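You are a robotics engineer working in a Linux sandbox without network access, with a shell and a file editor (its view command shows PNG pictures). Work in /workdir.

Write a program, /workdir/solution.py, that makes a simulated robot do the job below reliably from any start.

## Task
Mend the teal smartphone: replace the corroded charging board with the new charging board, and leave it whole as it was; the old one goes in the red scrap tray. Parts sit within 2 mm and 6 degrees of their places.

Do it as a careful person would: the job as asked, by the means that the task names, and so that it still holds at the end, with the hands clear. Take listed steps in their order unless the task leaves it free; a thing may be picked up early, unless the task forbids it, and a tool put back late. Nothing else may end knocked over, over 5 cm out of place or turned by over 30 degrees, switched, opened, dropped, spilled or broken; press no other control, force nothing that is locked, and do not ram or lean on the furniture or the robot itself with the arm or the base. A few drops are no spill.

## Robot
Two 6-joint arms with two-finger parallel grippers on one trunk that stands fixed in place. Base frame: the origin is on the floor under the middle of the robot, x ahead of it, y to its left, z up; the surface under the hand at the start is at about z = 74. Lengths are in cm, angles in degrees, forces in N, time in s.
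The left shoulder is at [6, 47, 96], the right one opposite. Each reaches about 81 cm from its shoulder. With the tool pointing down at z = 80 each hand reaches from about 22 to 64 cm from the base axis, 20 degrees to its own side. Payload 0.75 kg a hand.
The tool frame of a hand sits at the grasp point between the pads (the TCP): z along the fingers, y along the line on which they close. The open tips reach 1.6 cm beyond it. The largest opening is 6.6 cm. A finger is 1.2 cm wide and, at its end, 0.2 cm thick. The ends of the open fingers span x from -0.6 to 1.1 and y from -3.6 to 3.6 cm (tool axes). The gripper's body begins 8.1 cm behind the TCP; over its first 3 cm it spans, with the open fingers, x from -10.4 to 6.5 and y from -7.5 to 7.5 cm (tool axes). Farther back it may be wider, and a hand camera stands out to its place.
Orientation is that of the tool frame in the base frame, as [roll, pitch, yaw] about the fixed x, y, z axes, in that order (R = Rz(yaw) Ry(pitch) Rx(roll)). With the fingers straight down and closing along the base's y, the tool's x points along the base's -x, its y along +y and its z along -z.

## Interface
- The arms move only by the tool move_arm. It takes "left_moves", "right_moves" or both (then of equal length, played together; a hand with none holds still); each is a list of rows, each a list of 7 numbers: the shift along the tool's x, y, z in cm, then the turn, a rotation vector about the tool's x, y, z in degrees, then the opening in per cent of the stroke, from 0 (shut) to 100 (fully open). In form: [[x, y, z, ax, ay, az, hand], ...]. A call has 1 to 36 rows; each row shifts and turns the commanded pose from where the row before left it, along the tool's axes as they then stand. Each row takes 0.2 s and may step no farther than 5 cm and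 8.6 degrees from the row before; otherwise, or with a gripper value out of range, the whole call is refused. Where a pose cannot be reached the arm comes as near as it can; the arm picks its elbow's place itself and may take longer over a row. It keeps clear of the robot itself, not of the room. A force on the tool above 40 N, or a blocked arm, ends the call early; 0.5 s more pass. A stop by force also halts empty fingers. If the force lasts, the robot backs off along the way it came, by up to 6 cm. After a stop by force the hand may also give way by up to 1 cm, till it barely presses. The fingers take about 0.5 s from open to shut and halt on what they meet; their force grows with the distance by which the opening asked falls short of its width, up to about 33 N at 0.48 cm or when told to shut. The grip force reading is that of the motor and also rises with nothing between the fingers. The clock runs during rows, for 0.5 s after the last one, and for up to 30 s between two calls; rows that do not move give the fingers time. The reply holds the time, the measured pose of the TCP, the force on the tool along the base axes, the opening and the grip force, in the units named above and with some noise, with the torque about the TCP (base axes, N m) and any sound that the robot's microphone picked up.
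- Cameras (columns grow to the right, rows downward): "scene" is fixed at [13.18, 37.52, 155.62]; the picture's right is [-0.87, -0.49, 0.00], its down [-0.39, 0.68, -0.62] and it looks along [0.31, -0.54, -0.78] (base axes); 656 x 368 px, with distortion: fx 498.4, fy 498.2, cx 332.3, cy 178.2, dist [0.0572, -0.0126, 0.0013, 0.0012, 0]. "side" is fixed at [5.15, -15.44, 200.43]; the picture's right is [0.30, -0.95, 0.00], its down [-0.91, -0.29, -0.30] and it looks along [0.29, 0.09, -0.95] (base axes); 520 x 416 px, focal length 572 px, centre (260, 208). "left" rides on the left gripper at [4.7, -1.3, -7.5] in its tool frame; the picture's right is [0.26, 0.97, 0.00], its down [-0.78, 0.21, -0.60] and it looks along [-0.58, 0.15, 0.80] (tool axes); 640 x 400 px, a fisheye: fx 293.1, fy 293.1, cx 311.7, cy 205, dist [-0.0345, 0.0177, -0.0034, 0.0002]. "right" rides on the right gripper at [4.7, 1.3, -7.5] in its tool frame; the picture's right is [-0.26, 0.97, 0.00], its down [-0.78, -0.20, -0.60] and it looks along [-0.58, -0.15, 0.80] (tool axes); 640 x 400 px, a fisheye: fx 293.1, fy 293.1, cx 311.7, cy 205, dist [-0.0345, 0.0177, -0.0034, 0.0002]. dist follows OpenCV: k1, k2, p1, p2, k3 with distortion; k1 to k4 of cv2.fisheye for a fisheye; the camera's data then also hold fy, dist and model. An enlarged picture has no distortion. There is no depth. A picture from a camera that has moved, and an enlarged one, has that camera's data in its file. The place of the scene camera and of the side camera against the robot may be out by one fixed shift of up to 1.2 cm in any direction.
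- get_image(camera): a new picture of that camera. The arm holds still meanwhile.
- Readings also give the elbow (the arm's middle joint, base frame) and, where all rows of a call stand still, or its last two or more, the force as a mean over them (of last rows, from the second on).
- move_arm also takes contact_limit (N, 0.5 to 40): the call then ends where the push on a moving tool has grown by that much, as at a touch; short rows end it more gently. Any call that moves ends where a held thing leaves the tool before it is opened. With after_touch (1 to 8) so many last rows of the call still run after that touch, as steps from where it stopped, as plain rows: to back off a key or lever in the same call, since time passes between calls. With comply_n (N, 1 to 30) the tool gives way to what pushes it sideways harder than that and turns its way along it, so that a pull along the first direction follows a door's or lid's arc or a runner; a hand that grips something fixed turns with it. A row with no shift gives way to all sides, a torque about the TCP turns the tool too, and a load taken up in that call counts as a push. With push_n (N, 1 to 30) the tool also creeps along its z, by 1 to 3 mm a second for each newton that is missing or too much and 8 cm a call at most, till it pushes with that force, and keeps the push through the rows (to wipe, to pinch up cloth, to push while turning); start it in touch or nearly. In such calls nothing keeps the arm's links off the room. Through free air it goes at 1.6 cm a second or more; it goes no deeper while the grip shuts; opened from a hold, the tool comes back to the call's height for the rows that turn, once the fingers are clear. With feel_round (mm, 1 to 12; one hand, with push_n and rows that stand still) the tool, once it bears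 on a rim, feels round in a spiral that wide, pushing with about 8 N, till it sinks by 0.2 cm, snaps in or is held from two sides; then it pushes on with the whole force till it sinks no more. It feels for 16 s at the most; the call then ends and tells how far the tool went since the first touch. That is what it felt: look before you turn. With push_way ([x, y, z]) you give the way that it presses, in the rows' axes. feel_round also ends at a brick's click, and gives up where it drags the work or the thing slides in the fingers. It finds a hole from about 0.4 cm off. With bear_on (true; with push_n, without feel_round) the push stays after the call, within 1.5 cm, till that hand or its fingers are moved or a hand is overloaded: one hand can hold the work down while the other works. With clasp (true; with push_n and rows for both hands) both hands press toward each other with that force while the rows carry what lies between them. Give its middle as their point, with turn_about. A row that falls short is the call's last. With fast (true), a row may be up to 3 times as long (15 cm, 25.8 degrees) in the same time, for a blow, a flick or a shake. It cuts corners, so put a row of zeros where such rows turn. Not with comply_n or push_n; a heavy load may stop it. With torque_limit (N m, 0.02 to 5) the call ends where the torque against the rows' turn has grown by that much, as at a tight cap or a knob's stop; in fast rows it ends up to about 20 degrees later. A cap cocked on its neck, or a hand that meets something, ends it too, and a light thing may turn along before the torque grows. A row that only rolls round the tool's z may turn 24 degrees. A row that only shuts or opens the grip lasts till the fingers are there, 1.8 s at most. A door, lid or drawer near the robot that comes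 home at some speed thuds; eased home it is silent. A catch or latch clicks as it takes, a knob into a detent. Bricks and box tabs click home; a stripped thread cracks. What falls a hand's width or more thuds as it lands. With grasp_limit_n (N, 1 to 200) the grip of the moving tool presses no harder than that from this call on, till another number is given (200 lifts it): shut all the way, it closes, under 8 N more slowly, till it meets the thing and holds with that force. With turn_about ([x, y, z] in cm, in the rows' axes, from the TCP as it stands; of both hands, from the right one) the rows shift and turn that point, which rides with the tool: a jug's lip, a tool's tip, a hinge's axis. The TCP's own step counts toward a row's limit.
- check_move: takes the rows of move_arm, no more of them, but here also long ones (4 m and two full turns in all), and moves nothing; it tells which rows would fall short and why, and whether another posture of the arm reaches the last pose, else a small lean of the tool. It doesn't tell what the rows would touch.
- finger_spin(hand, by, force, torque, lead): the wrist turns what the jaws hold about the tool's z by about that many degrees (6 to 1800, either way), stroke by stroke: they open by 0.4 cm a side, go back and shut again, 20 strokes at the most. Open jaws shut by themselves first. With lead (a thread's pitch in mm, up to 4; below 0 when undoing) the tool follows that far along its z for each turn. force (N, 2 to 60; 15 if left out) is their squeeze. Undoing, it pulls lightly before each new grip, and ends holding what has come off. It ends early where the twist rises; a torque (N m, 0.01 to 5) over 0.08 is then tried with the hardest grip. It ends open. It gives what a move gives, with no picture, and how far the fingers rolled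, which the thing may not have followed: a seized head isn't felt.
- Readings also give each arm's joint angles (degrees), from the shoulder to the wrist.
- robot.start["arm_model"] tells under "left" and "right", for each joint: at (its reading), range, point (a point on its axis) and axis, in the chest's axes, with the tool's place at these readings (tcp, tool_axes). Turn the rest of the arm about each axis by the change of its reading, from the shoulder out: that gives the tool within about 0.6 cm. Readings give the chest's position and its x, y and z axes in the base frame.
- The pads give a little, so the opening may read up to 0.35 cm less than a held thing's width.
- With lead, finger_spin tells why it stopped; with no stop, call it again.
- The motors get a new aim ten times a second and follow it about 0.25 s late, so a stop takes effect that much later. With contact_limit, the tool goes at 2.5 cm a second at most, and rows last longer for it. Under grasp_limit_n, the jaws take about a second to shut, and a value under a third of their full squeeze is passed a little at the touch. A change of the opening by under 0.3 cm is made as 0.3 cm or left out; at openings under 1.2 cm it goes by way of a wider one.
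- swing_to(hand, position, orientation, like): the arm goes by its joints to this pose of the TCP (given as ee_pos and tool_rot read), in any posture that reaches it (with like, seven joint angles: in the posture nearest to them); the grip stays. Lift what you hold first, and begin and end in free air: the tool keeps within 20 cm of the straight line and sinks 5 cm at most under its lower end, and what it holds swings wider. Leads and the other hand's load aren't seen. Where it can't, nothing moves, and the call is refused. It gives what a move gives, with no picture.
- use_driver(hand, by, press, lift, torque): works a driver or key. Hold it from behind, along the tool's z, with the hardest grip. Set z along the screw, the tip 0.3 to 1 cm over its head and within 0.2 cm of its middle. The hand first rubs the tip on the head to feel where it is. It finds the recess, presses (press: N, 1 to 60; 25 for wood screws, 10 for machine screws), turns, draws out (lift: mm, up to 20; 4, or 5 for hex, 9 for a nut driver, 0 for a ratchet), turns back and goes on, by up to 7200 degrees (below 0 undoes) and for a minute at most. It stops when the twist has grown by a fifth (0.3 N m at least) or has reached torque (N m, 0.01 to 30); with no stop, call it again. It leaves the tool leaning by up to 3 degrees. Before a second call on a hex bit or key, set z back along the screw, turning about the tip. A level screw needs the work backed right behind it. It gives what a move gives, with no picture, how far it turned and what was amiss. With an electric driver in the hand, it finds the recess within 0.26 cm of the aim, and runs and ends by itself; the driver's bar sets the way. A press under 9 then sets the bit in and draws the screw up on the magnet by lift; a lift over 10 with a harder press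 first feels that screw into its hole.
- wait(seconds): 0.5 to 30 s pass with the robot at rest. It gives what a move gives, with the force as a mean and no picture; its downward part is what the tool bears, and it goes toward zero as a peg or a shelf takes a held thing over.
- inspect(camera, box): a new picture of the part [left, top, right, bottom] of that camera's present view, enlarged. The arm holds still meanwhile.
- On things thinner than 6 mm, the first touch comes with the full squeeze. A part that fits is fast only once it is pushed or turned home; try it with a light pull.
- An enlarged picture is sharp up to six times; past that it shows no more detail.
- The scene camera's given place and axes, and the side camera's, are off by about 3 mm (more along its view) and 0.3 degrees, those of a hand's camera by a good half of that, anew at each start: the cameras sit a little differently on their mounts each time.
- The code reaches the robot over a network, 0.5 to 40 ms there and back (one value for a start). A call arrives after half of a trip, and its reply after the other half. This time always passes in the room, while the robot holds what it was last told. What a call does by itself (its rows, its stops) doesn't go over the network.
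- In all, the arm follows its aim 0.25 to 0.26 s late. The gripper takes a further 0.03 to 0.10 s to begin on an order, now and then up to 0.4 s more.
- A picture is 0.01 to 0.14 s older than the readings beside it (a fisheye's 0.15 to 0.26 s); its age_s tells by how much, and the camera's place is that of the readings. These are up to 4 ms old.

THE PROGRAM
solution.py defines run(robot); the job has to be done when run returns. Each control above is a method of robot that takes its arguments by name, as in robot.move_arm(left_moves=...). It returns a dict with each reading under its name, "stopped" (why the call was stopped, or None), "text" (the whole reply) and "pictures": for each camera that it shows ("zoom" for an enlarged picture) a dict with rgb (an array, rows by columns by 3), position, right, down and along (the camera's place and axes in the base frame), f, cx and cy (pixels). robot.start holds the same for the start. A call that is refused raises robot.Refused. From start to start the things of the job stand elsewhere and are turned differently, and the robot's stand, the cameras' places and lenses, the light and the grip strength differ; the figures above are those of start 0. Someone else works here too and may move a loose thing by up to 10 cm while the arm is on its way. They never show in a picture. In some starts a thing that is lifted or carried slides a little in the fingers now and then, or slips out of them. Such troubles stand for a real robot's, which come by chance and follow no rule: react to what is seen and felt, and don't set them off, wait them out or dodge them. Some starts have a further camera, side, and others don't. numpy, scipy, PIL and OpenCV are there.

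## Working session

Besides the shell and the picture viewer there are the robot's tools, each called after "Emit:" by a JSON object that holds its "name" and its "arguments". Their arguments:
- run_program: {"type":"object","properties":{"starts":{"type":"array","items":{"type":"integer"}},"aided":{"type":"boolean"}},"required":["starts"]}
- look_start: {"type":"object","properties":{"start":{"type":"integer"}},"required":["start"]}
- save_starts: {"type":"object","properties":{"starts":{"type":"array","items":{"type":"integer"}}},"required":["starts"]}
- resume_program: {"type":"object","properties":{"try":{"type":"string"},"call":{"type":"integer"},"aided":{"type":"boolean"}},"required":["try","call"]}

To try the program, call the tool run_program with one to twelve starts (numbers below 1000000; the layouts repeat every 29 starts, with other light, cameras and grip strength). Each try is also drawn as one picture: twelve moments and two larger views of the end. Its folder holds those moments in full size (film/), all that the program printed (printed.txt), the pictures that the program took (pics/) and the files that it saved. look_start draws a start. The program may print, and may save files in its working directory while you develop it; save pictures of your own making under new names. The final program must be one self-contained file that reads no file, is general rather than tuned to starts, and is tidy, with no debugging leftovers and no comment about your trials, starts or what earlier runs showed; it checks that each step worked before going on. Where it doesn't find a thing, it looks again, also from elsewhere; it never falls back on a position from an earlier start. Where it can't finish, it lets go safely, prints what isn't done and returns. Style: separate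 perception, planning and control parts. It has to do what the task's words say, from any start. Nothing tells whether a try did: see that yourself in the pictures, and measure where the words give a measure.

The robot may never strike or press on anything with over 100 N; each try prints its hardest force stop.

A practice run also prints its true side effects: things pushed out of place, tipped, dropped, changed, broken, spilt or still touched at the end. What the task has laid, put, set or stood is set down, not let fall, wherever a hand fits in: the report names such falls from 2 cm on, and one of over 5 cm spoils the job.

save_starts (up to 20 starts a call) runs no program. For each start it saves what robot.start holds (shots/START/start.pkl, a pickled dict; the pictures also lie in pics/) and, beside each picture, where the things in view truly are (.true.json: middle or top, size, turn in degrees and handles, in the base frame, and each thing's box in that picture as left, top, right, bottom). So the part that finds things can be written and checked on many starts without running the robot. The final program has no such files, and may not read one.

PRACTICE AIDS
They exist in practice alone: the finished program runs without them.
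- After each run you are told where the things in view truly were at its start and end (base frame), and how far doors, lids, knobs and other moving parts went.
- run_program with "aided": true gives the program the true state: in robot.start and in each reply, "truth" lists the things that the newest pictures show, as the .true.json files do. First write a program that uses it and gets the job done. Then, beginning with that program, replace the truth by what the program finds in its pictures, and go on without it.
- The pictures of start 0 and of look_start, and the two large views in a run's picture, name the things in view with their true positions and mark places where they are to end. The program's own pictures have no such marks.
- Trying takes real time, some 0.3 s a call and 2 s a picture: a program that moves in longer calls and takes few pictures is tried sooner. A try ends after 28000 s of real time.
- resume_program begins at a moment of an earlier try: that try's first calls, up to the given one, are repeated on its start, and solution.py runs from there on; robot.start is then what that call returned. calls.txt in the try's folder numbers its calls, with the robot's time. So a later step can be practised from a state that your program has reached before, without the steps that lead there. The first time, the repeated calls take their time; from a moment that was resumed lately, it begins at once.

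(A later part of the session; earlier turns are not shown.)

View /workdir/view/a.png

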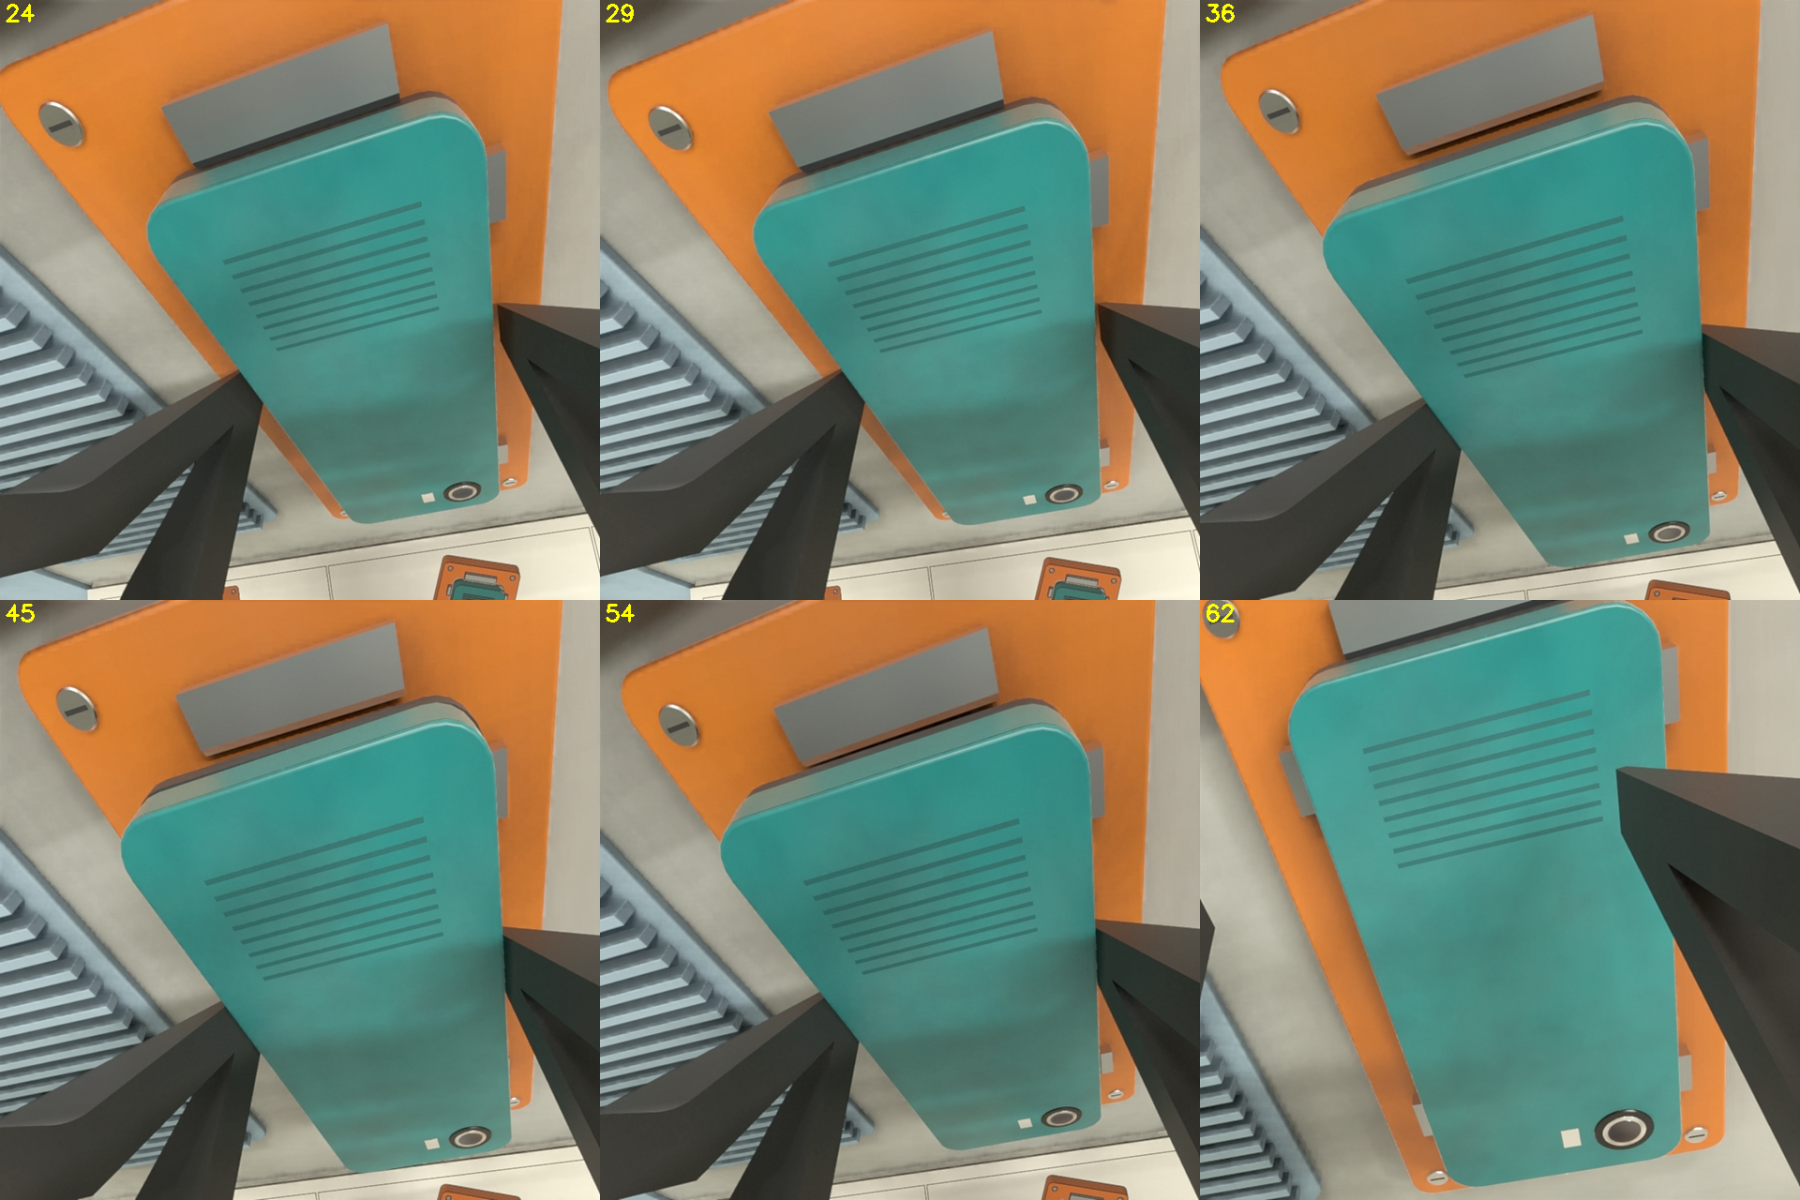

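```bash
cd /workdir && cat src/k_handling.py
```

```text
# ----------------------------------------------------------------------------- the repair

class Handling:
    """Looking for things, and taking, setting down, seating and pressing one part."""

    def __init__(self, robot):
        self.robot, self.bench, self.space = robot, Bench(), FreeSpace()
        self.arms, self.hands, self.active = [Arm(robot, side) for side in ("right", "left")], [], None

    # ---- getting about

    def cruise(self, part=None):
        """The height of the finger tips at which they, and a part that may swing in them, pass over everything."""
        top = max(apply(thing.pose, thing.corners())[:, 2].max() for thing in self.bench.known() if thing is not part)
        if part and part.hand:
            corners = apply(part.pose, part.corners()) - part.hand.tip[:3, 3]
            swing = 0.15 * np.linalg.norm(corners[:, :2], axis=1).max()
            return max(top + 0.9, min(top + 0.9 + swing, BENCH + 4.6)) - corners[:, 2].min()
        return top + 1.5

    def retire(self, hand):
        """Take an empty hand up and to its own side, out of the other's way."""
        if self.bench.held_by(hand) is None:
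            hand.rise(max(0.0, 8 - hand.tip[2, 3]), pace=2.0)
            hand.arm.stand_aside()

    def use(self, hand):
        if self.active not in (None, hand):
            self.retire(self.active)
        self.active = hand
        if not hand.oriented:
            self.orient(hand)

    # ---- looking

    def orient(self, hand):
        """Find how a hand's camera sits and, where it can, the holder; gives the views that showed the holder."""
        bench, views = self.bench, []
        hand.arm.opening = 100.0
        body = Body([solid for thing in [bench.holder, *bench.phone()] for solid in thing.body.solids])
        shoulder = apply(hand.base, hand.arm.chain.shoulder)
        heading = np.degrees(np.arctan2(-shoulder[1], -shoulder[0]))
        for back, height, yaw in ((5, 14, 0), (15, 9, 0), (12, 14, heading), (18, 7, heading), (8, 18, -heading / 2)):
            hand.travel(vantage(hand, turn([0, 0, yaw]) @ [-back, 0, 0], height, attitude(yaw)), height)
            if hand.clarity < 0.86:
                hand.calibrate()
            view = hand.look()
            for place in likely_places(view, body, 0.0, np.zeros(2), 8, count=2, yaws=range(-12, 13, 4)):
                hand.correct(place)
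                view.pose = hand.camera
                if bench.anchor(hand, view, 1.2):
                    views.append(view)
                    break
                hand.correct(inverse(place))
                view.pose = hand.camera
            if views and hand.clarity >= 0.86:
                break
        hand.oriented = True
        return views

    def search(self, thing):
        """Look for a thing from one place after another, and more closely at what may be it."""
        bench, thing.lost, thing.seated = self.bench, True, False
        thing.trail.append(np.zeros(3) if thing.place is None else thing.middle)
        load = bench.held_by(self.active)
        hands = [self.active] + [hand for hand in self.hands if hand is not self.active and not load]
        height, lean = (self.cruise(load), load.lean) if load else (7.0, 0)
        stances = [(0, lean), (90, lean), (-90, lean)] + ([] if load else [(0, -25)])
        best = 0.33, None
        for hand, tip, middle in lookouts(hands, self.space, thing.trail[0], height, stances):
            self.use(hand)
            hand.arm.opening = 0.0 if load else 100.0
            hand.travel(tip, min(height, 6))
            view = hand.look()
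            if np.linalg.norm(tip[:2, 3]) < 14:
                bench.anchor(hand, view, 0.7)
            bench.review(hand, view)
            spots, rated = [], []
            for thing.body in thing.forms:
                rated += [(score, place, apply(place, thing.corners(1.0))) for score, place in
                          bench.identify(hand, view, thing, bench.guesses(hand, view, thing, middle, 15))]
            for score, place, corners in sorted(rated, key=lambda entry: -entry[0]):
                new = all(np.linalg.norm((corners.mean(0) - spot)[:2]) > 1 for spot in spots)
                if new and score > 0.15 and best[0] < 0.62 and len(spots) < 3:
                    spots.append(corners.mean(0))
                    closer = hand.look(corners)
                    for thing.body in thing.forms:
                        rating, found = bench.close_up(hand, closer, thing, place)
                        best = best_of([best, (rating, (thing.body, found))])
                        rating > 0.2 and log("search", thing.name, score, spots[-1], thing.body.slope, rating, apply(found, thing.body.middle), yaw_of(found), tilt_of(found))  # DEV
            if best[0] >= 0.62:
                break
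        if best[1] is None:
            raise Trouble(f"the {thing.name} is not to be seen")
        (thing.body, thing.place), thing.lost = best[1], False
        truth()  # DEV

    def phone_view(self, hand, point=None):
        """A picture of the part of the phone round a point or the fingers, by which the hand's pose is corrected."""
        middle = np.clip(hand.tip[:3, 3] if point is None else point, [-4, -1, 0.5], [2, 1, 0.5])
        view = hand.look([middle + (x, y, 0) for x in (-4.2, 4.2) for y in (-4.6, 4.6)])
        hidden = any(thing.trail and thing.over_holder for thing in self.bench.known())
        if not self.bench.anchor(hand, view, 0.3 if hand.tip[2, 3] < 2.5 else 0.7) and not hidden:
            raise Trouble("the holder is not to be seen")
        return view

    def watch(self, hand, part, reach):
        """Look at a part under the fingers; it may be off by reach."""
        bench = self.bench
        if part.over_holder:
            view = self.phone_view(hand)
            latched = part.seated and part.presses
            found = latched or bench.measure(hand, view, part, 0.4 * reach, 5 * reach, 0.1 * reach, 1.5 * reach)
            found = found or reach < 0.5 or part.seated and part.misses or bench.resembles(hand, view, part) > 0.4
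            if part.seated and not found:
                part.grip.misses += 1
                raise Trouble(f"the {part.name} does not seem to lie in its seat")
        else:
            view = hand.look(apply(part.place, part.corners(reach + 0.2)))
            found = bench.measure(hand, view, part, reach, 10 * reach, 0.4 * reach, 1.5 * reach, close_up=True)
            resemblance = bench.resembles(hand, view, part)
            log("resembles", part.name, resemblance)  # DEV
            found = resemblance > 0.7 or found and (reach < 0.5 or resemblance > 0.25)
        if not found:
            score, place = bench.close_up(hand, view, part, part.place)
            log("close up", score, place, tilt_of(place))  # DEV
            part.place, part.lost = (place, False) if score > 0.5 else (part.place, True)
            raise Trouble(f"the {part.name} is not where it was")

    def spot_is_clear(self, hand, part, place, tilt):
        """Look, from beside it, whether the bench is still bare where a held part is to go."""
        outline = footprint(part, place, 0.2)
        tip = self.tip_for(part, place, tilt)
        tip[2, 3] = self.cruise(part)
        hand.travel(sidelong(hand, part, tip, outline, self.space), tip[2, 3])
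        view = hand.look()
        points, marked = marks_on_bench(view, sum(self.bench.surroundings(hand), []), outline.mean(0), 9)
        inside = Delaunay(outline).find_simplex(points[:, :2]) >= 0
        log("spot check", part.name, int(inside.sum()), int((marked & inside).sum()), int(marked.sum()))  # DEV
        if (marked & inside).sum() < 8:
            return True
        self.space.block(points[marked])
        self.bench.trace(hand, view)
        return False

    # ---- handling one part

    def pick(self, part, hand, grip, lean, play):
        self.use(hand)
        part.grip, part.lean = grip, lean
        hand.arm.opening = min(100.0, 100 * (grip.width + play) / STROKE)
        clear = part.body.high[2] - grip.point[2] + 0.4
        hand.travel(raised(part.place @ part.hold, clear + 2.2), self.cruise())
        self.watch(hand, part, 1.0)
        hand.go(raised(part.place @ part.hold, clear + 0.2), pace=1.0)
        grip.misses += 1
        for _ in range(2):
            self.approach(hand, part, clear, 0.15)
            if -self.grip_error(hand, part)[2] > clear + 0.8:
                raise Trouble(f"something stops the fingers above the {part.name}")
            if np.abs(self.grip_error(hand, part)[:2]).max() < 0.13:
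                break
        if part.over_holder:
            self.reach_in(hand, part)
        else:
            self.stand_by(hand, part, play)
        snaps = hand.arm.snaps - bool(part.seated and part.presses)
        hand.grip(0, part.squeeze)
        log("grip", lean, part.grips.index(grip), play, self.grip_error(hand, part), hand)  # DEV
        too_high = part.seated and -self.grip_error(hand, part)[2] > 0.17 + 0.05 * part.misses
        if too_high or not self.grips(hand, part):
            self.adjust_grip(hand, part)
            raise Trouble(f"the fingers did not close well on the {part.name}")
        part.start_afresh()
        taken = step_of(inverse(part.place @ part.hold) @ hand.tip) * [1, 0, 1, 0, 1, 0]
        part.hand, part.in_hand, part.seated = hand, inverse(part.hold @ nudge(taken)), False
        self.free(part, snaps)
        self.check_grip(part)

    def free(self, part, snaps):
        """Lift a gripped part.  If the phone's frame pops out of its catch and comes along, twist the part in it."""
        hand, frame, start = part.hand, self.bench.frame, part.hand.tip
        for twist in (4, -4, 0):
            self.lift(part)
            if part is frame or not part.over_holder or frame.seated and hand.arm.snaps >= snaps:
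                return
            frame.seated, before = False, frame.place
            hand.go(raised(start, 1.5), 0.3, learn=0.0)
            if self.bench.measure(hand, self.phone_view(hand), frame, 0.6, 3, 0.4, 5) and self.misfit(part)[1] > 0.75:
                frame.seated = (self.misfit(frame) < [0.2, 0.08]).all()
                log("frame", frame.place, tilt_of(frame.place), frame.seated)  # DEV
                return
            frame.place = before
            hand.go(start, 0.2, learn=0.0)
            turned = before @ pose(part.grip.point, yaw=twist) @ pose(-part.grip.point)
            hand.settle(raised(turned @ inverse(part.in_hand), 0.05), apply(part.in_hand, part.base()), 0.1, 0.2, 3)
            log("twisted", hand.tip[:3, 3] - start[:3, 3], yaw_of(part.pose), hand)  # DEV
        self.let_go(hand, part, part.play)
        raise Trouble(f"the {part.name} sticks in the frame")

    def lift(self, part):
        hand, start = part.hand, part.hand.tip
        for height, pace in ((0.45, 0.15), (1.0, 0.2), (2.0, 0.35), (3.0, 0.5), (4.0, 0.5)):
            hand.go(raised(start, height), pace, learn=0.0)
            log("lift", height, hand.tip[:3, 3] - start[:3, 3])  # DEV
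            if hand.tip[2, 3] - start[2, 3] > 0.6:
                return
        raise Trouble(f"the {part.name} does not come loose")

    def drag(self, part, hand, tip, shift):
        """Slide a part over the bench, under the shut finger tips, to where it can be gripped."""
        on_part = inverse(part.place) @ tip
        self.use(hand)
        hand.arm.opening = 100.0
        hand.travel(raised(tip, 2.0), self.cruise())
        self.bench.measure(hand, hand.look(apply(part.place, part.corners(1.2))), part, 1.0, 10, 0.1, 1.0)
        hand.grip(0)
        hand.settle(raised(part.place @ on_part, 0.4), [(0, 0, 0)], 0.2, 0.2)
        hand.touch()
        log("drag", part.name, shift, hand)  # DEV
        hand.slide(shift)
        log("dragged", hand)  # DEV
        hand.rise(1.5, pace=0.3)
        part.move(pose(shift))
        part.start_afresh()
        self.search(part)

    def grips(self, hand, part):
        return abs(hand.arm.gap - (part.grip.width - 0.1)) < 0.2

    def check_grip(self, part):
        if not self.grips(part.hand, part):
            raise Trouble(f"the {part.name} slipped out of the fingers")

    def adjust_grip(self, hand, part):
        """After a grip that closed on something else, aim a little higher; after one that missed, a little lower."""
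        if part.seated:
            part.grip.point[2] += 0.05 * np.sign(hand.arm.gap - part.grip.width)
        hand.grip(max(part.grip.width, hand.arm.gap) + 0.5)

    def grip_error(self, hand, part):
        """How far the finger tips are from their place on a part: along them, across them and downward."""
        level = inverse(part.grip.hold(0))
        return (level @ inverse(part.place) @ hand.tip - level @ part.hold)[:3, 3]

    def approach(self, hand, part, height, upright):
        points = [(0, sign * part.grip.width / 2, 0) for sign in (-1, 1)]
        hand.settle(raised(part.place @ part.hold, height), points, 0.12, upright, tries=3)
        self.watch(hand, part, 0.3)
        log("pick", part.name, height, self.grip_error(hand, part), hand)  # DEV

    def reach_in(self, hand, part):
        """Bring the open fingers to a part in the phone, by sight."""
        for tries_left in range(4, -1, -1):
            self.approach(hand, part, 0.0, 0.06)
            if (np.abs(self.grip_error(hand, part)) < [0.2, 0.2, 0.08]).all() or not tries_left:
                hand.relax()
                log("relaxed", self.grip_error(hand, part))  # DEV
                if (np.abs(self.grip_error(hand, part)) < [0.25, 0.25, 0.12]).all():
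                    return

    def stand_by(self, hand, part, play):
        """Stand the open fingers down on either side of a part, which tells just how low it lies."""
        def above_sole(height):
            return raised(part.place @ part.hold, part.sole - part.grip.point[2] + height)

        for attempt in range(4):
            if attempt:
                hand.rise(0.4, pace=0.2)
            hand.settle(above_sole(0.3), [(0, 0, 0)], min(0.15, play / 6), 0.2, 3)
            hand.touch()
            sole = apply(part.place, [*part.grip.point[:2], part.sole])
            rise = hand.lowest - sole[2]
            log("touch", rise, hand)  # DEV
            if rise > 0.38 + 0.05 * part.misses:
                hand.rise(0.5, pace=0.2)
                break
            if rise > -0.6:
                sight = sole - hand.camera[:3, 3]
                part.move(pose(sight * rise / sight[2]))
            if part.step or rise <= -0.6:
                hand.settle(above_sole(part.step), [(0, 0, 0)], 0.2, 0.08)
                hand.relax()
            else:
                hand.ease()
            view = hand.look(apply(part.place, part.corners(0.7)))
            if not any(self.bench.measure(hand, view, part, reach, 10 * reach, 0.01, 0.5) for reach in (0.3, 0.8)):
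                hand.rise(1.2, pace=0.3, rest=2)
                self.watch(hand, part, 1.0)
                if attempt < 2:
                    continue
                break
            log("eased", hand.lowest - sole[2] - rise, self.grip_error(hand, part), hand)  # DEV
            along, across, down = self.grip_error(hand, part)
            if (np.array([abs(along), abs(across), -down]) < np.array([0.25, 0.45, 0.15]) + 0.05 * attempt).all():
                return
        raise Trouble(f"the fingers do not come down beside the {part.name}")

    def let_go(self, hand, part, play):
        part.place, part.hand = part.pose, None
        hand.grip(part.grip.width + play)

    def tip_for(self, part, place, tilt=0.0):
        """The pose of the finger tips that puts a held part at a pose, or stands it there on its edge by a tilt."""
        tip = place @ inverse(part.in_hand) @ pose(rotation=turn([0, -tilt, 0]))
        level, tilted = (apply(where, part.body.corners)[:, 2].min() for where in (place, tip @ part.in_hand))
        return raised(tip, level - tilted)

    def set_down(self, part, place, slack, tilt=0.0):
        """Set a held part down at a pose; False if it meets something higher above that than the slack."""
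        hand, tip = part.hand, self.tip_for(part, place, tilt)
        hand.travel(raised(tip, 1.2), self.cruise(part))
        self.check_grip(part)
        hand.step(raised(tip, 0.25), learn=0.0)
        hand.touch()
        rise = hand.tip[2, 3] - tip[2, 3]
        log("set", part.name, rise, hand)  # DEV
        if rise > slack:
            hand.rise(1.5, pace=0.4)
            return False
        hand.correct(pose([0, 0, min(rise, 0.5)]))
        hand.ease()
        self.let_go(hand, part, 1.2)
        part.place = pose((part.middle - apply(place, part.body.middle)) * [1, 1, 0]) @ place
        hand.rise(0.8, pace=0.3)
        hand.rise(2.4, rest=2)
        self.watch(hand, part, 0.7)
        log("lies", part.name, part.middle, yaw_of(part.place), tilt_of(part.place))  # DEV
        return True

    def tip_over(self, part, place, tilt):
        """Stand a tumbled plate on its edge so that it falls on its back.  A flat one is rolled on in a light grip."""
        hand, tip = part.hand, self.tip_for(part, place, tilt)
        hand.travel(raised(tip, 1.2), self.cruise(part) + 1.5)
        self.check_grip(part)
        hand.step(raised(tip, 0.25), learn=0.0)
        hand.touch()
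        log("tip over", hand.tip[:3, 3] - tip[:3, 3], hand)  # DEV
        hand.ease()
        if not part.body.slope:
            hand.grip(0, 6)
            hand.slide(turn([0, 0, yaw_of(tip)]) @ [1.8, 0, -0.5])
            log("rolled", hand.tip[:3, 3] - tip[:3, 3], hand)  # DEV
        self.let_go(hand, part, 1.2)
        part.lost = True
        hand.rise(2.4, pace=0.4)

    def misfit(self, part):
        """How far the lower corners of a part are beside their seat in the phone at most, and above it on the whole."""
        errors = apply(inverse(self.bench.seat(part)) @ part.pose, part.base()) - part.base()
        log("   misfit", errors.mean(0))  # DEV
        return np.array([np.linalg.norm(errors[:, :2], axis=1).max(), errors[:, 2].mean()])

    def check_slide(self, part):
        """See from close up whether a narrow part has slid along the fingers, which a wider picture does not tell."""
        hand, before = part.hand, part.in_hand
        if not part.wide:
            view = hand.look(apply(part.pose, part.corners(0.7)))
            self.bench.measure(hand, view, part, 0.5, 5, 0.3, 1.0, close_up=True)
            slide = (apply(part.in_hand, part.body.middle) - apply(before, part.body.middle))[2]
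            log("slide", slide)  # DEV
            if abs(slide) < 0.15:
                part.in_hand = before

    def find_in_fingers(self, part, view, reaches):
        """Correct the pose of a held part by a view; it may have slid in the fingers or swung round them."""
        hand, before = part.hand, part.in_hand
        for reach, swing in [(reach, 0) for reach in reaches] + [(1.0, swing) for swing in (7, -7, 14, -14)]:
            part.in_hand = pose(rotation=turn([0, swing, 0])) @ before
            if self.bench.measure(hand, view, part, reach, 10 * reach, 0.1 * reach, 3 * reach):
                return
        part.in_hand = before
        raise Trouble(f"the {part.name} is not to be seen in the fingers")

    def seat(self, part):
        """Line a held part up just above its seat, and let it go."""
        bench, hand = self.bench, part.hand
        above = bench.seat(part) @ inverse(part.in_hand)
        above[2, 3] = self.cruise(part)
        hand.travel(above, above[2, 3])
        self.check_slide(part)
        for attempt in range(15):
            self.check_grip(part)
            self.find_in_fingers(part, self.phone_view(hand), (0.4, 1.0) if attempt == 0 else (0.2, 0.5, 1.0))
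            log("seat", part.name, step_of(inverse(part.hold) @ inverse(part.in_hand)))  # DEV
            if (self.misfit(part) < [0.06 + 0.004 * attempt, part.hover + 0.12]).all():
                hand.relax()
                if (self.misfit(part) < [0.09 + 0.004 * attempt, part.hover + 0.2]).all():
                    self.let_go(hand, part, part.play)
                    return hand.rise(0.6, pace=0.2)
            points = apply(part.in_hand, part.base())
            goal = raised(bench.seat(part), part.hover) @ inverse(part.in_hand)
            if attempt % 5:
                hand.settle(goal, points, 0.05, 0.1, tries=5)
            else:
                hand.arm.offset[0] = 0.0
                hand.settle(raised(goal, 0.4), points, 0.15, 0.1, tries=2)
        raise Trouble(f"the {part.name} cannot be lined up with its seat")

    def locate(self, hand, part):
        """Find from its sides just how a part lies on the phone or the holder; False if it is not to be seen there."""
        bench, sightings = self.bench, []
        guess = part.place  # DEV
        hand.arm.opening = 100.0
        for tip in side_views(hand, part.middle):
            hand.travel(tip, 2.6)
            view = self.phone_view(hand, part.middle)
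            if any(bench.measure(hand, view, part, reach, 12 * reach, 0.3 * reach, 6 * reach) for reach in (0.4, 1.2)):
                sightings.append((view, part.middle, bench.surroundings(hand, [part])))
            log("side", yaw_of(tip), len(sightings), part.middle - apply(guess, part.body.middle), yaw_of(part.place), tilt_of(part.place))  # DEV
            if len(sightings) == part.sides:
                triangulate(part, sightings)
                return True
        return False

    def is_seated(self, hand, part, slack):
        """Draw the hand back and look whether a part lies in its seat, or loose on its catch, within the slack."""
        hand.rise(max(0.0, 2.6 - hand.tip[2, 3]))
        part.place, part.seated = self.bench.seat(part), False
        part.lost = not self.locate(hand, part)
        log("check", part.name, not part.lost, tilt_of(part.place))  # DEV
        part.seated = not part.lost and (self.misfit(part) < [slack + 0.08, slack + 0.25 * bool(part.presses)]).all()
        truth()  # DEV
        for thing in self.bench.phone():
            thing.place = self.bench.seat(thing)
        return part.seated

    def press(self, hand, part, point):
        """Push on a point of a part with the shut finger tips, till it snaps home."""
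        top = self.bench.frame.place @ pose(point)
        lean = easiest_lean(hand, lambda lean: [top @ pose(rotation=attitude(0, lean))])[0]
        slant = np.sin(np.radians(lean))
        spot = top @ pose([0.3 * np.sign(slant), 0, 0.5 * abs(slant)], attitude(0, lean))
        hand.arm.opening, snaps = 0.0, hand.arm.snaps
        hand.travel(raised(spot, 1.5), self.cruise())
        hand.grip(0)
        self.phone_view(hand)
        hand.settle(raised(spot, 0.5), [(0, 0, 0)], 0.1, 0.15)
        hand.touch()
        log("press", lean, hand.tip[:3, 3] - spot[:3, 3], hand)  # DEV
        if hand.arm.snaps <= snaps:
            hand.bear(32)
        log("pressed", hand.tip[:3, 3] - spot[:3, 3])  # DEV
        hand.rise(0.8, pace=0.3)
```

```bash
cd /workdir && cat src/l_repair.py src/z_run.py
```

```text
TRIES = 9


class Repair(Handling):
    """The steps of the job.  Each goes on from the state that it finds, so it can be tried again."""

    failures = 0

    def steps(self):
        bench = self.bench
        *inside, cover = bench.stack
        return ([("look over the bench", self.survey, ()), ("take off the back cover", self.open_phone, (cover,))]
                + [(f"take out the {part.name}", self.take_out, (part,)) for part in inside[::-1]]
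                + [("put the corroded board in the scrap tray", self.scrap, (bench.old,))]
                + [(f"fit the {part.name}", self.install, (part,)) for part in [bench.new, *bench.stack]])

    def overview(self):
        """A picture from each camera.  After a failure, the hands take turns to look from ever nearer the middle."""
        scout = self.arms[(self.failures + 1) % 2]
        for arm in self.arms:
            arm.stand_aside()
        if self.failures:
            scout.stand_aside(inward=20 + 2 * self.failures)
        pictures = {name: self.robot.get_image(camera=name)["pictures"][name] for name in self.robot.start["pictures"]}
        if self.failures:
            scout.stand_aside()
        return pictures

    def survey(self):
        bench = self.bench
        holder, views = find_holder(self.overview())
        self.hands = sorted((Hand(arm, holder) for arm in self.arms), key=lambda hand: hand.distance(np.zeros(3)))
        main = self.active = self.hands[0]
        close_views = self.orient(main)
        if not close_views:
            raise Trouble(f"the {main.side} hand's camera does not find the holder")
        for view in close_views + views:
            self.space.add(view)
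        for thing, lift in ((bench.mat, 0.0), (bench.tray, 0.0), (bench.new, PEDESTAL)):
            score, place = bench.sight(main, close_views + views, thing, lift)
            log("survey", thing.name, score, place)  # DEV
            thing.place = place if score > 0.35 else None
            if score < 0.55 and thing is not bench.mat:
                self.search(thing)
        bench.pad.place = bench.new.place.copy()
        self.hands.sort(key=lambda hand: hand.distance(np.zeros(3)) + 0.15 * hand.distance(bench.new.middle))
        self.reserve_spots()

    def reserve_spots(self):
        bench, main, grip = self.bench, self.hands[0], self.bench.new.grips[0]
        tray_hand = tray_plan(bench.tray, bench.old, self.hands)[0]
        if tray_hand is not main or lean_for(main, grip, [bench.new.place])[1] > 1.5:
            self.reserve(bench.new, [(hand, grip.hold(15)) for hand in self.hands])
        for part in sorted(bench.stack, key=lambda part: -np.prod((part.body.high - part.body.low)[:2])):
            self.reserve(part, [(main, part.grip.hold(lean_for(main, part.grip, [part.place])[0]))])

    def reserve(self, part, reachers):
        """Set a place on the bench aside for a part, if there is one that the (hand, hold) pairs reach."""
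        self.space.spots.pop(part, None)
        for margin in (0.5, 0.1):
            place = self.space.find(part, self.bench.known(), reachers, np.array([-10.0, 0.0]), margin)
            if place is not None:
                self.space.spots[part] = place
                log("spot", part.name, apply(place, part.body.middle), yaw_of(place), len(reachers))  # DEV
                return place
        return None

    def spot_for(self, part, reachers):
        """A place on the bench for a part, if need be one set aside for another part or seen to be taken before."""
        for relent in (lambda: None, self.space.spots.clear, lambda: self.space.blocked.fill(0)):
            relent()
            if self.reserve(part, reachers) is not None:
                return self.space.spots[part]
        raise Trouble(f"there is no room on the bench for the {part.name}")

    def park(self, part, others=()):
        """Set a held part down on the bare bench, where its own hand and the other (hand, hold) pairs reach it."""
        hand, grip, place = part.hand, part.grip, self.space.spots.get(part)
        tilt = grip.last_lean - part.lean if grip.last_lean else 0
        reachers = [(hand, grip.hold(part.lean + tilt / 2)), *others]
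        if tilt:
            reachers.append((hand, pose(turn([0, 0, grip.yaw]) @ [-2.5, 0, 0]) @ grip.hold(grip.last_lean)))
        for attempt in range(6):
            if attempt or place is None or any(one.stretch(place @ hold) > REACH + 1 for one, hold in reachers):
                place = self.spot_for(part, reachers)
            if self.spot_is_clear(hand, part, place, tilt / 2):
                if tilt:
                    return self.tip_over(part, place, tilt)
                if self.set_down(part, place, 0.55 + 0.15 * attempt):
                    return
                self.space.block(grid_over(footprint(part, place, 0)))
        raise Trouble(f"no bare place is to be found for the {part.name}")

    def find(self, part):
        """Make sure where a part is that was lost or could not be taken from the holder, and that it lies face up."""
        if part.misses and part.over_holder and not (part.lost or part.hand or part.seated and part.presses):
            part.lost = not self.pinpoint(part)
        for _ in range(6):
            if part.lost:
                self.search(part)
                if part.over_holder:
                    self.pinpoint(part)
            if not part.tumbled:
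                return
            if not part.hand:
                self.take(part, [], [])
            self.park(part)
        raise Trouble(f"the {part.name} does not come to lie face up")

    def pinpoint(self, part):
        hand = min(self.hands, key=lambda hand: hand.distance(part.middle) + 3 * (hand is not self.active))
        self.use(hand)
        found = self.locate(hand, part)
        part.seated = part.seated and (self.misfit(part) < [0.18, 0.15]).all()
        return found

    def take(self, part, takers, goals):
        """Pick a part up; if it lies awkwardly on the bench, slide it free first."""
        cost, plan = grip_plan(self.bench, part, self.hands, takers, goals)
        awkward = cost > 18 and apply(part.place, part.base())[:, 2].min() < BENCH + 0.3
        way = awkward and drag_plan(self.bench, self.space, part, self.hands)
        if way:
            self.drag(part, *way)
            cost, plan = grip_plan(self.bench, part, self.hands, takers, goals)
        if plan is None:
            part.lost = True
            raise Trouble(f"the {part.name} lies out of reach")
        self.pick(part, *plan)

    def bring(self, part, takers, goals):
        """Get a part into one of the hands that can take it to these poses, if need be by way of the bench."""
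        grip = part.grips[0]
        for _ in range(3):
            if not part.hand:
                self.take(part, takers, goals)
            in_reach = all(part.hand.stretch(goal @ part.hold) < REACH + 2 for goal in goals)
            if part.hand in takers and part.grip is grip and in_reach:
                return
            hand = min(takers, key=lambda hand: lean_for(hand, grip, goals)[1] + (hand is not self.hands[0]))
            self.park(part, [(hand, grip.hold(max(15, lean_for(hand, grip, goals)[0])))])
        raise Trouble(f"neither hand can bring the {part.name} to its place")

    def take_out(self, part):
        self.find(part)
        if not part.hand and part.over_holder:
            self.take(part, self.hands, [])
        if part.hand:
            self.park(part)

    def open_phone(self, cover):
        """Take the cover off.  If the holder's catch lets go first, put the whole phone back and begin anew."""
        bench, closed = self.bench, self.bench.closed
        if closed.place is not None:
            self.install(closed)
            cover.place, cover.seated, closed.place, closed.seated = bench.seat(cover), True, None, False
        self.take_out(cover)
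        hand = self.active
        hand.travel(vantage(hand, np.array([-2.0, 0, 0]), 4), self.cruise())
        if holder_is_empty(hand.look(), hand.fingers()):
            closed.place = on_bench(closed, cover.middle[:2], yaw_of(cover.place))
            self.phone_view(hand)
            raise Trouble("the whole phone came out of its holder")

    def scrap(self, part):
        bench, tray = self.bench, self.bench.tray
        if tray.lost:
            self.search(tray)
        self.find(part)
        outline = apply(inverse(tray.place) @ part.place, part.base())[:, :2]
        if not part.hand and (np.abs(outline) < TRAY.high[:2]).all():
            return
        hand, place, lean = tray_plan(tray, part, self.hands)
        if bench.new in self.space.spots:
            self.space.spots[part] = self.space.spots[bench.new]
        self.bring(part, [hand], [])
        self.space.spots.pop(part, None)
        tip = self.tip_for(part, place, lean - part.lean)
        tip[2, 3] = self.cruise(part)
        hand.travel(tip, tip[2, 3])
        view = hand.look(apply(tray.place, tray.corners(1.0)))
        if not bench.measure(hand, view, tray, 1.5, 8, 0.3, 1.0) or bench.resembles(hand, view, tray) < 0.3:
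            tray.lost = True
            raise Trouble("the scrap tray is not where it was")
        tray.place = pose([*tray.place[:2, 3], 0], yaw=yaw_of(tray.place))
        _, place, lean = tray_plan(tray, part, [hand])
        if not self.set_down(part, place, 0.55 + 0.2 * self.failures, lean - part.lean):
            raise Trouble("the corroded board does not come down on the tray's floor")

    def install(self, part):
        if part.hand:
            self.park(part)
        self.find(part)
        if part.bed and part.refusals > 1:
            self.take_out(part)
            part.refusals = 0
            self.is_seated(self.active, part.bed, 0.12)
        if part.bed and not part.bed.seated:
            self.install(part.bed)
        self.bring(part, self.hands, [self.bench.seat(part)])
        self.space.spots.pop(part, None)
        hand, snaps = part.hand, part.hand.arm.snaps
        self.seat(part)
        if not self.is_seated(hand, part, 0.095 + 0.02 * min(self.failures, 4)):
            part.refusals += 1
            raise Trouble(f"the {part.name} did not drop into its seat")
        for point in 2 * list(part.presses):
            if hand.arm.snaps <= snaps:
                self.press(hand, part, point)
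        if part.presses and hand.arm.snaps <= snaps:
            part.seated, part.refusals = False, 2
            raise Trouble(f"the {part.name} did not snap home")

    # ---- when a step goes wrong

    def tend_frame(self):
        """Put the phone's frame back into the holder, if a part has pulled it out."""
        frame = self.bench.frame
        if not frame.seated and self.bench.held_by(self.active) in (None, frame):
            if not frame.hand and self.is_seated(self.active, frame, 0.13):
                self.press(self.active, frame, *frame.presses)
            else:
                self.install(frame)

    def attempt(self, step, *arguments):
        for self.failures in range(TRIES):
            try:
                if self.failures:
                    self.recover()
                self.tend_frame()
                return step(*arguments)
            except Trouble as trouble:
                log("TROUBLE", trouble)  # DEV
                if self.failures == TRIES - 1:
                    raise
                print(f"Trying again: {trouble}.")

    def recover(self):
        """Bring the working hand to a safe height, and note whether it has lost what it held."""
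        hand = self.active
        if hand is None:
            return
        part = self.bench.held_by(hand)
        if part and not self.grips(hand, part):
            part.place, part.hand, part.lost = part.pose, None, True
            part = None
        hand.arm.stopped, hand.arm.offset = None, np.zeros(6)
        if not part and hand.arm.gap > 0.3 and hand.arm.opening == 0:
            hand.grip(hand.arm.gap + 0.8)
        height = max(hand.tip[2, 3], self.cruise(part))
        if hand.arm.chain.room(hand.arm.tool) < 0.5:
            hand.go(vantage(hand, hand.tip[:3, 3], height, hand.tip[:3, :3]), pace=0.4, learn=0.0)
        hand.rise(height - hand.tip[2, 3], pace=0.4)

    def finish(self):
        """Set down what is still held, and take the hands clear."""
        if self.active is None:
            return
        for action in (self.recover, self.unload, lambda: self.retire(self.active)):
            try:
                action()
            except (Trouble, self.robot.Refused) as trouble:
                print(f"While letting go: {trouble}.")

    def unload(self):
        """Park a held part, or else lower it where it was taken from till it rests there."""
        hand = self.active
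        part = self.bench.held_by(hand)
        if part is None:
            return
        try:
            self.park(part)
        except Trouble:
            self.recover()
            if part.hand:
                hand.travel(raised(self.tip_for(part, part.place), 0.8), self.cruise(part))
                hand.touch()
                self.let_go(hand, part, part.play)


def run(robot):
    repair = Repair(robot)
    steps = repair.steps()
    try:
        while steps:
            _, step, arguments = steps[0]
            repair.attempt(step, *arguments)
            steps.pop(0)
    except Exception as trouble:
        print(f"Stopped: {trouble}.")
        print("Not done: " + "; ".join(name for name, _, _ in steps) + ".")
    else:
        print("The new charging board is in, the phone is closed, and the old board lies in the scrap tray.")
    repair.finish()
```

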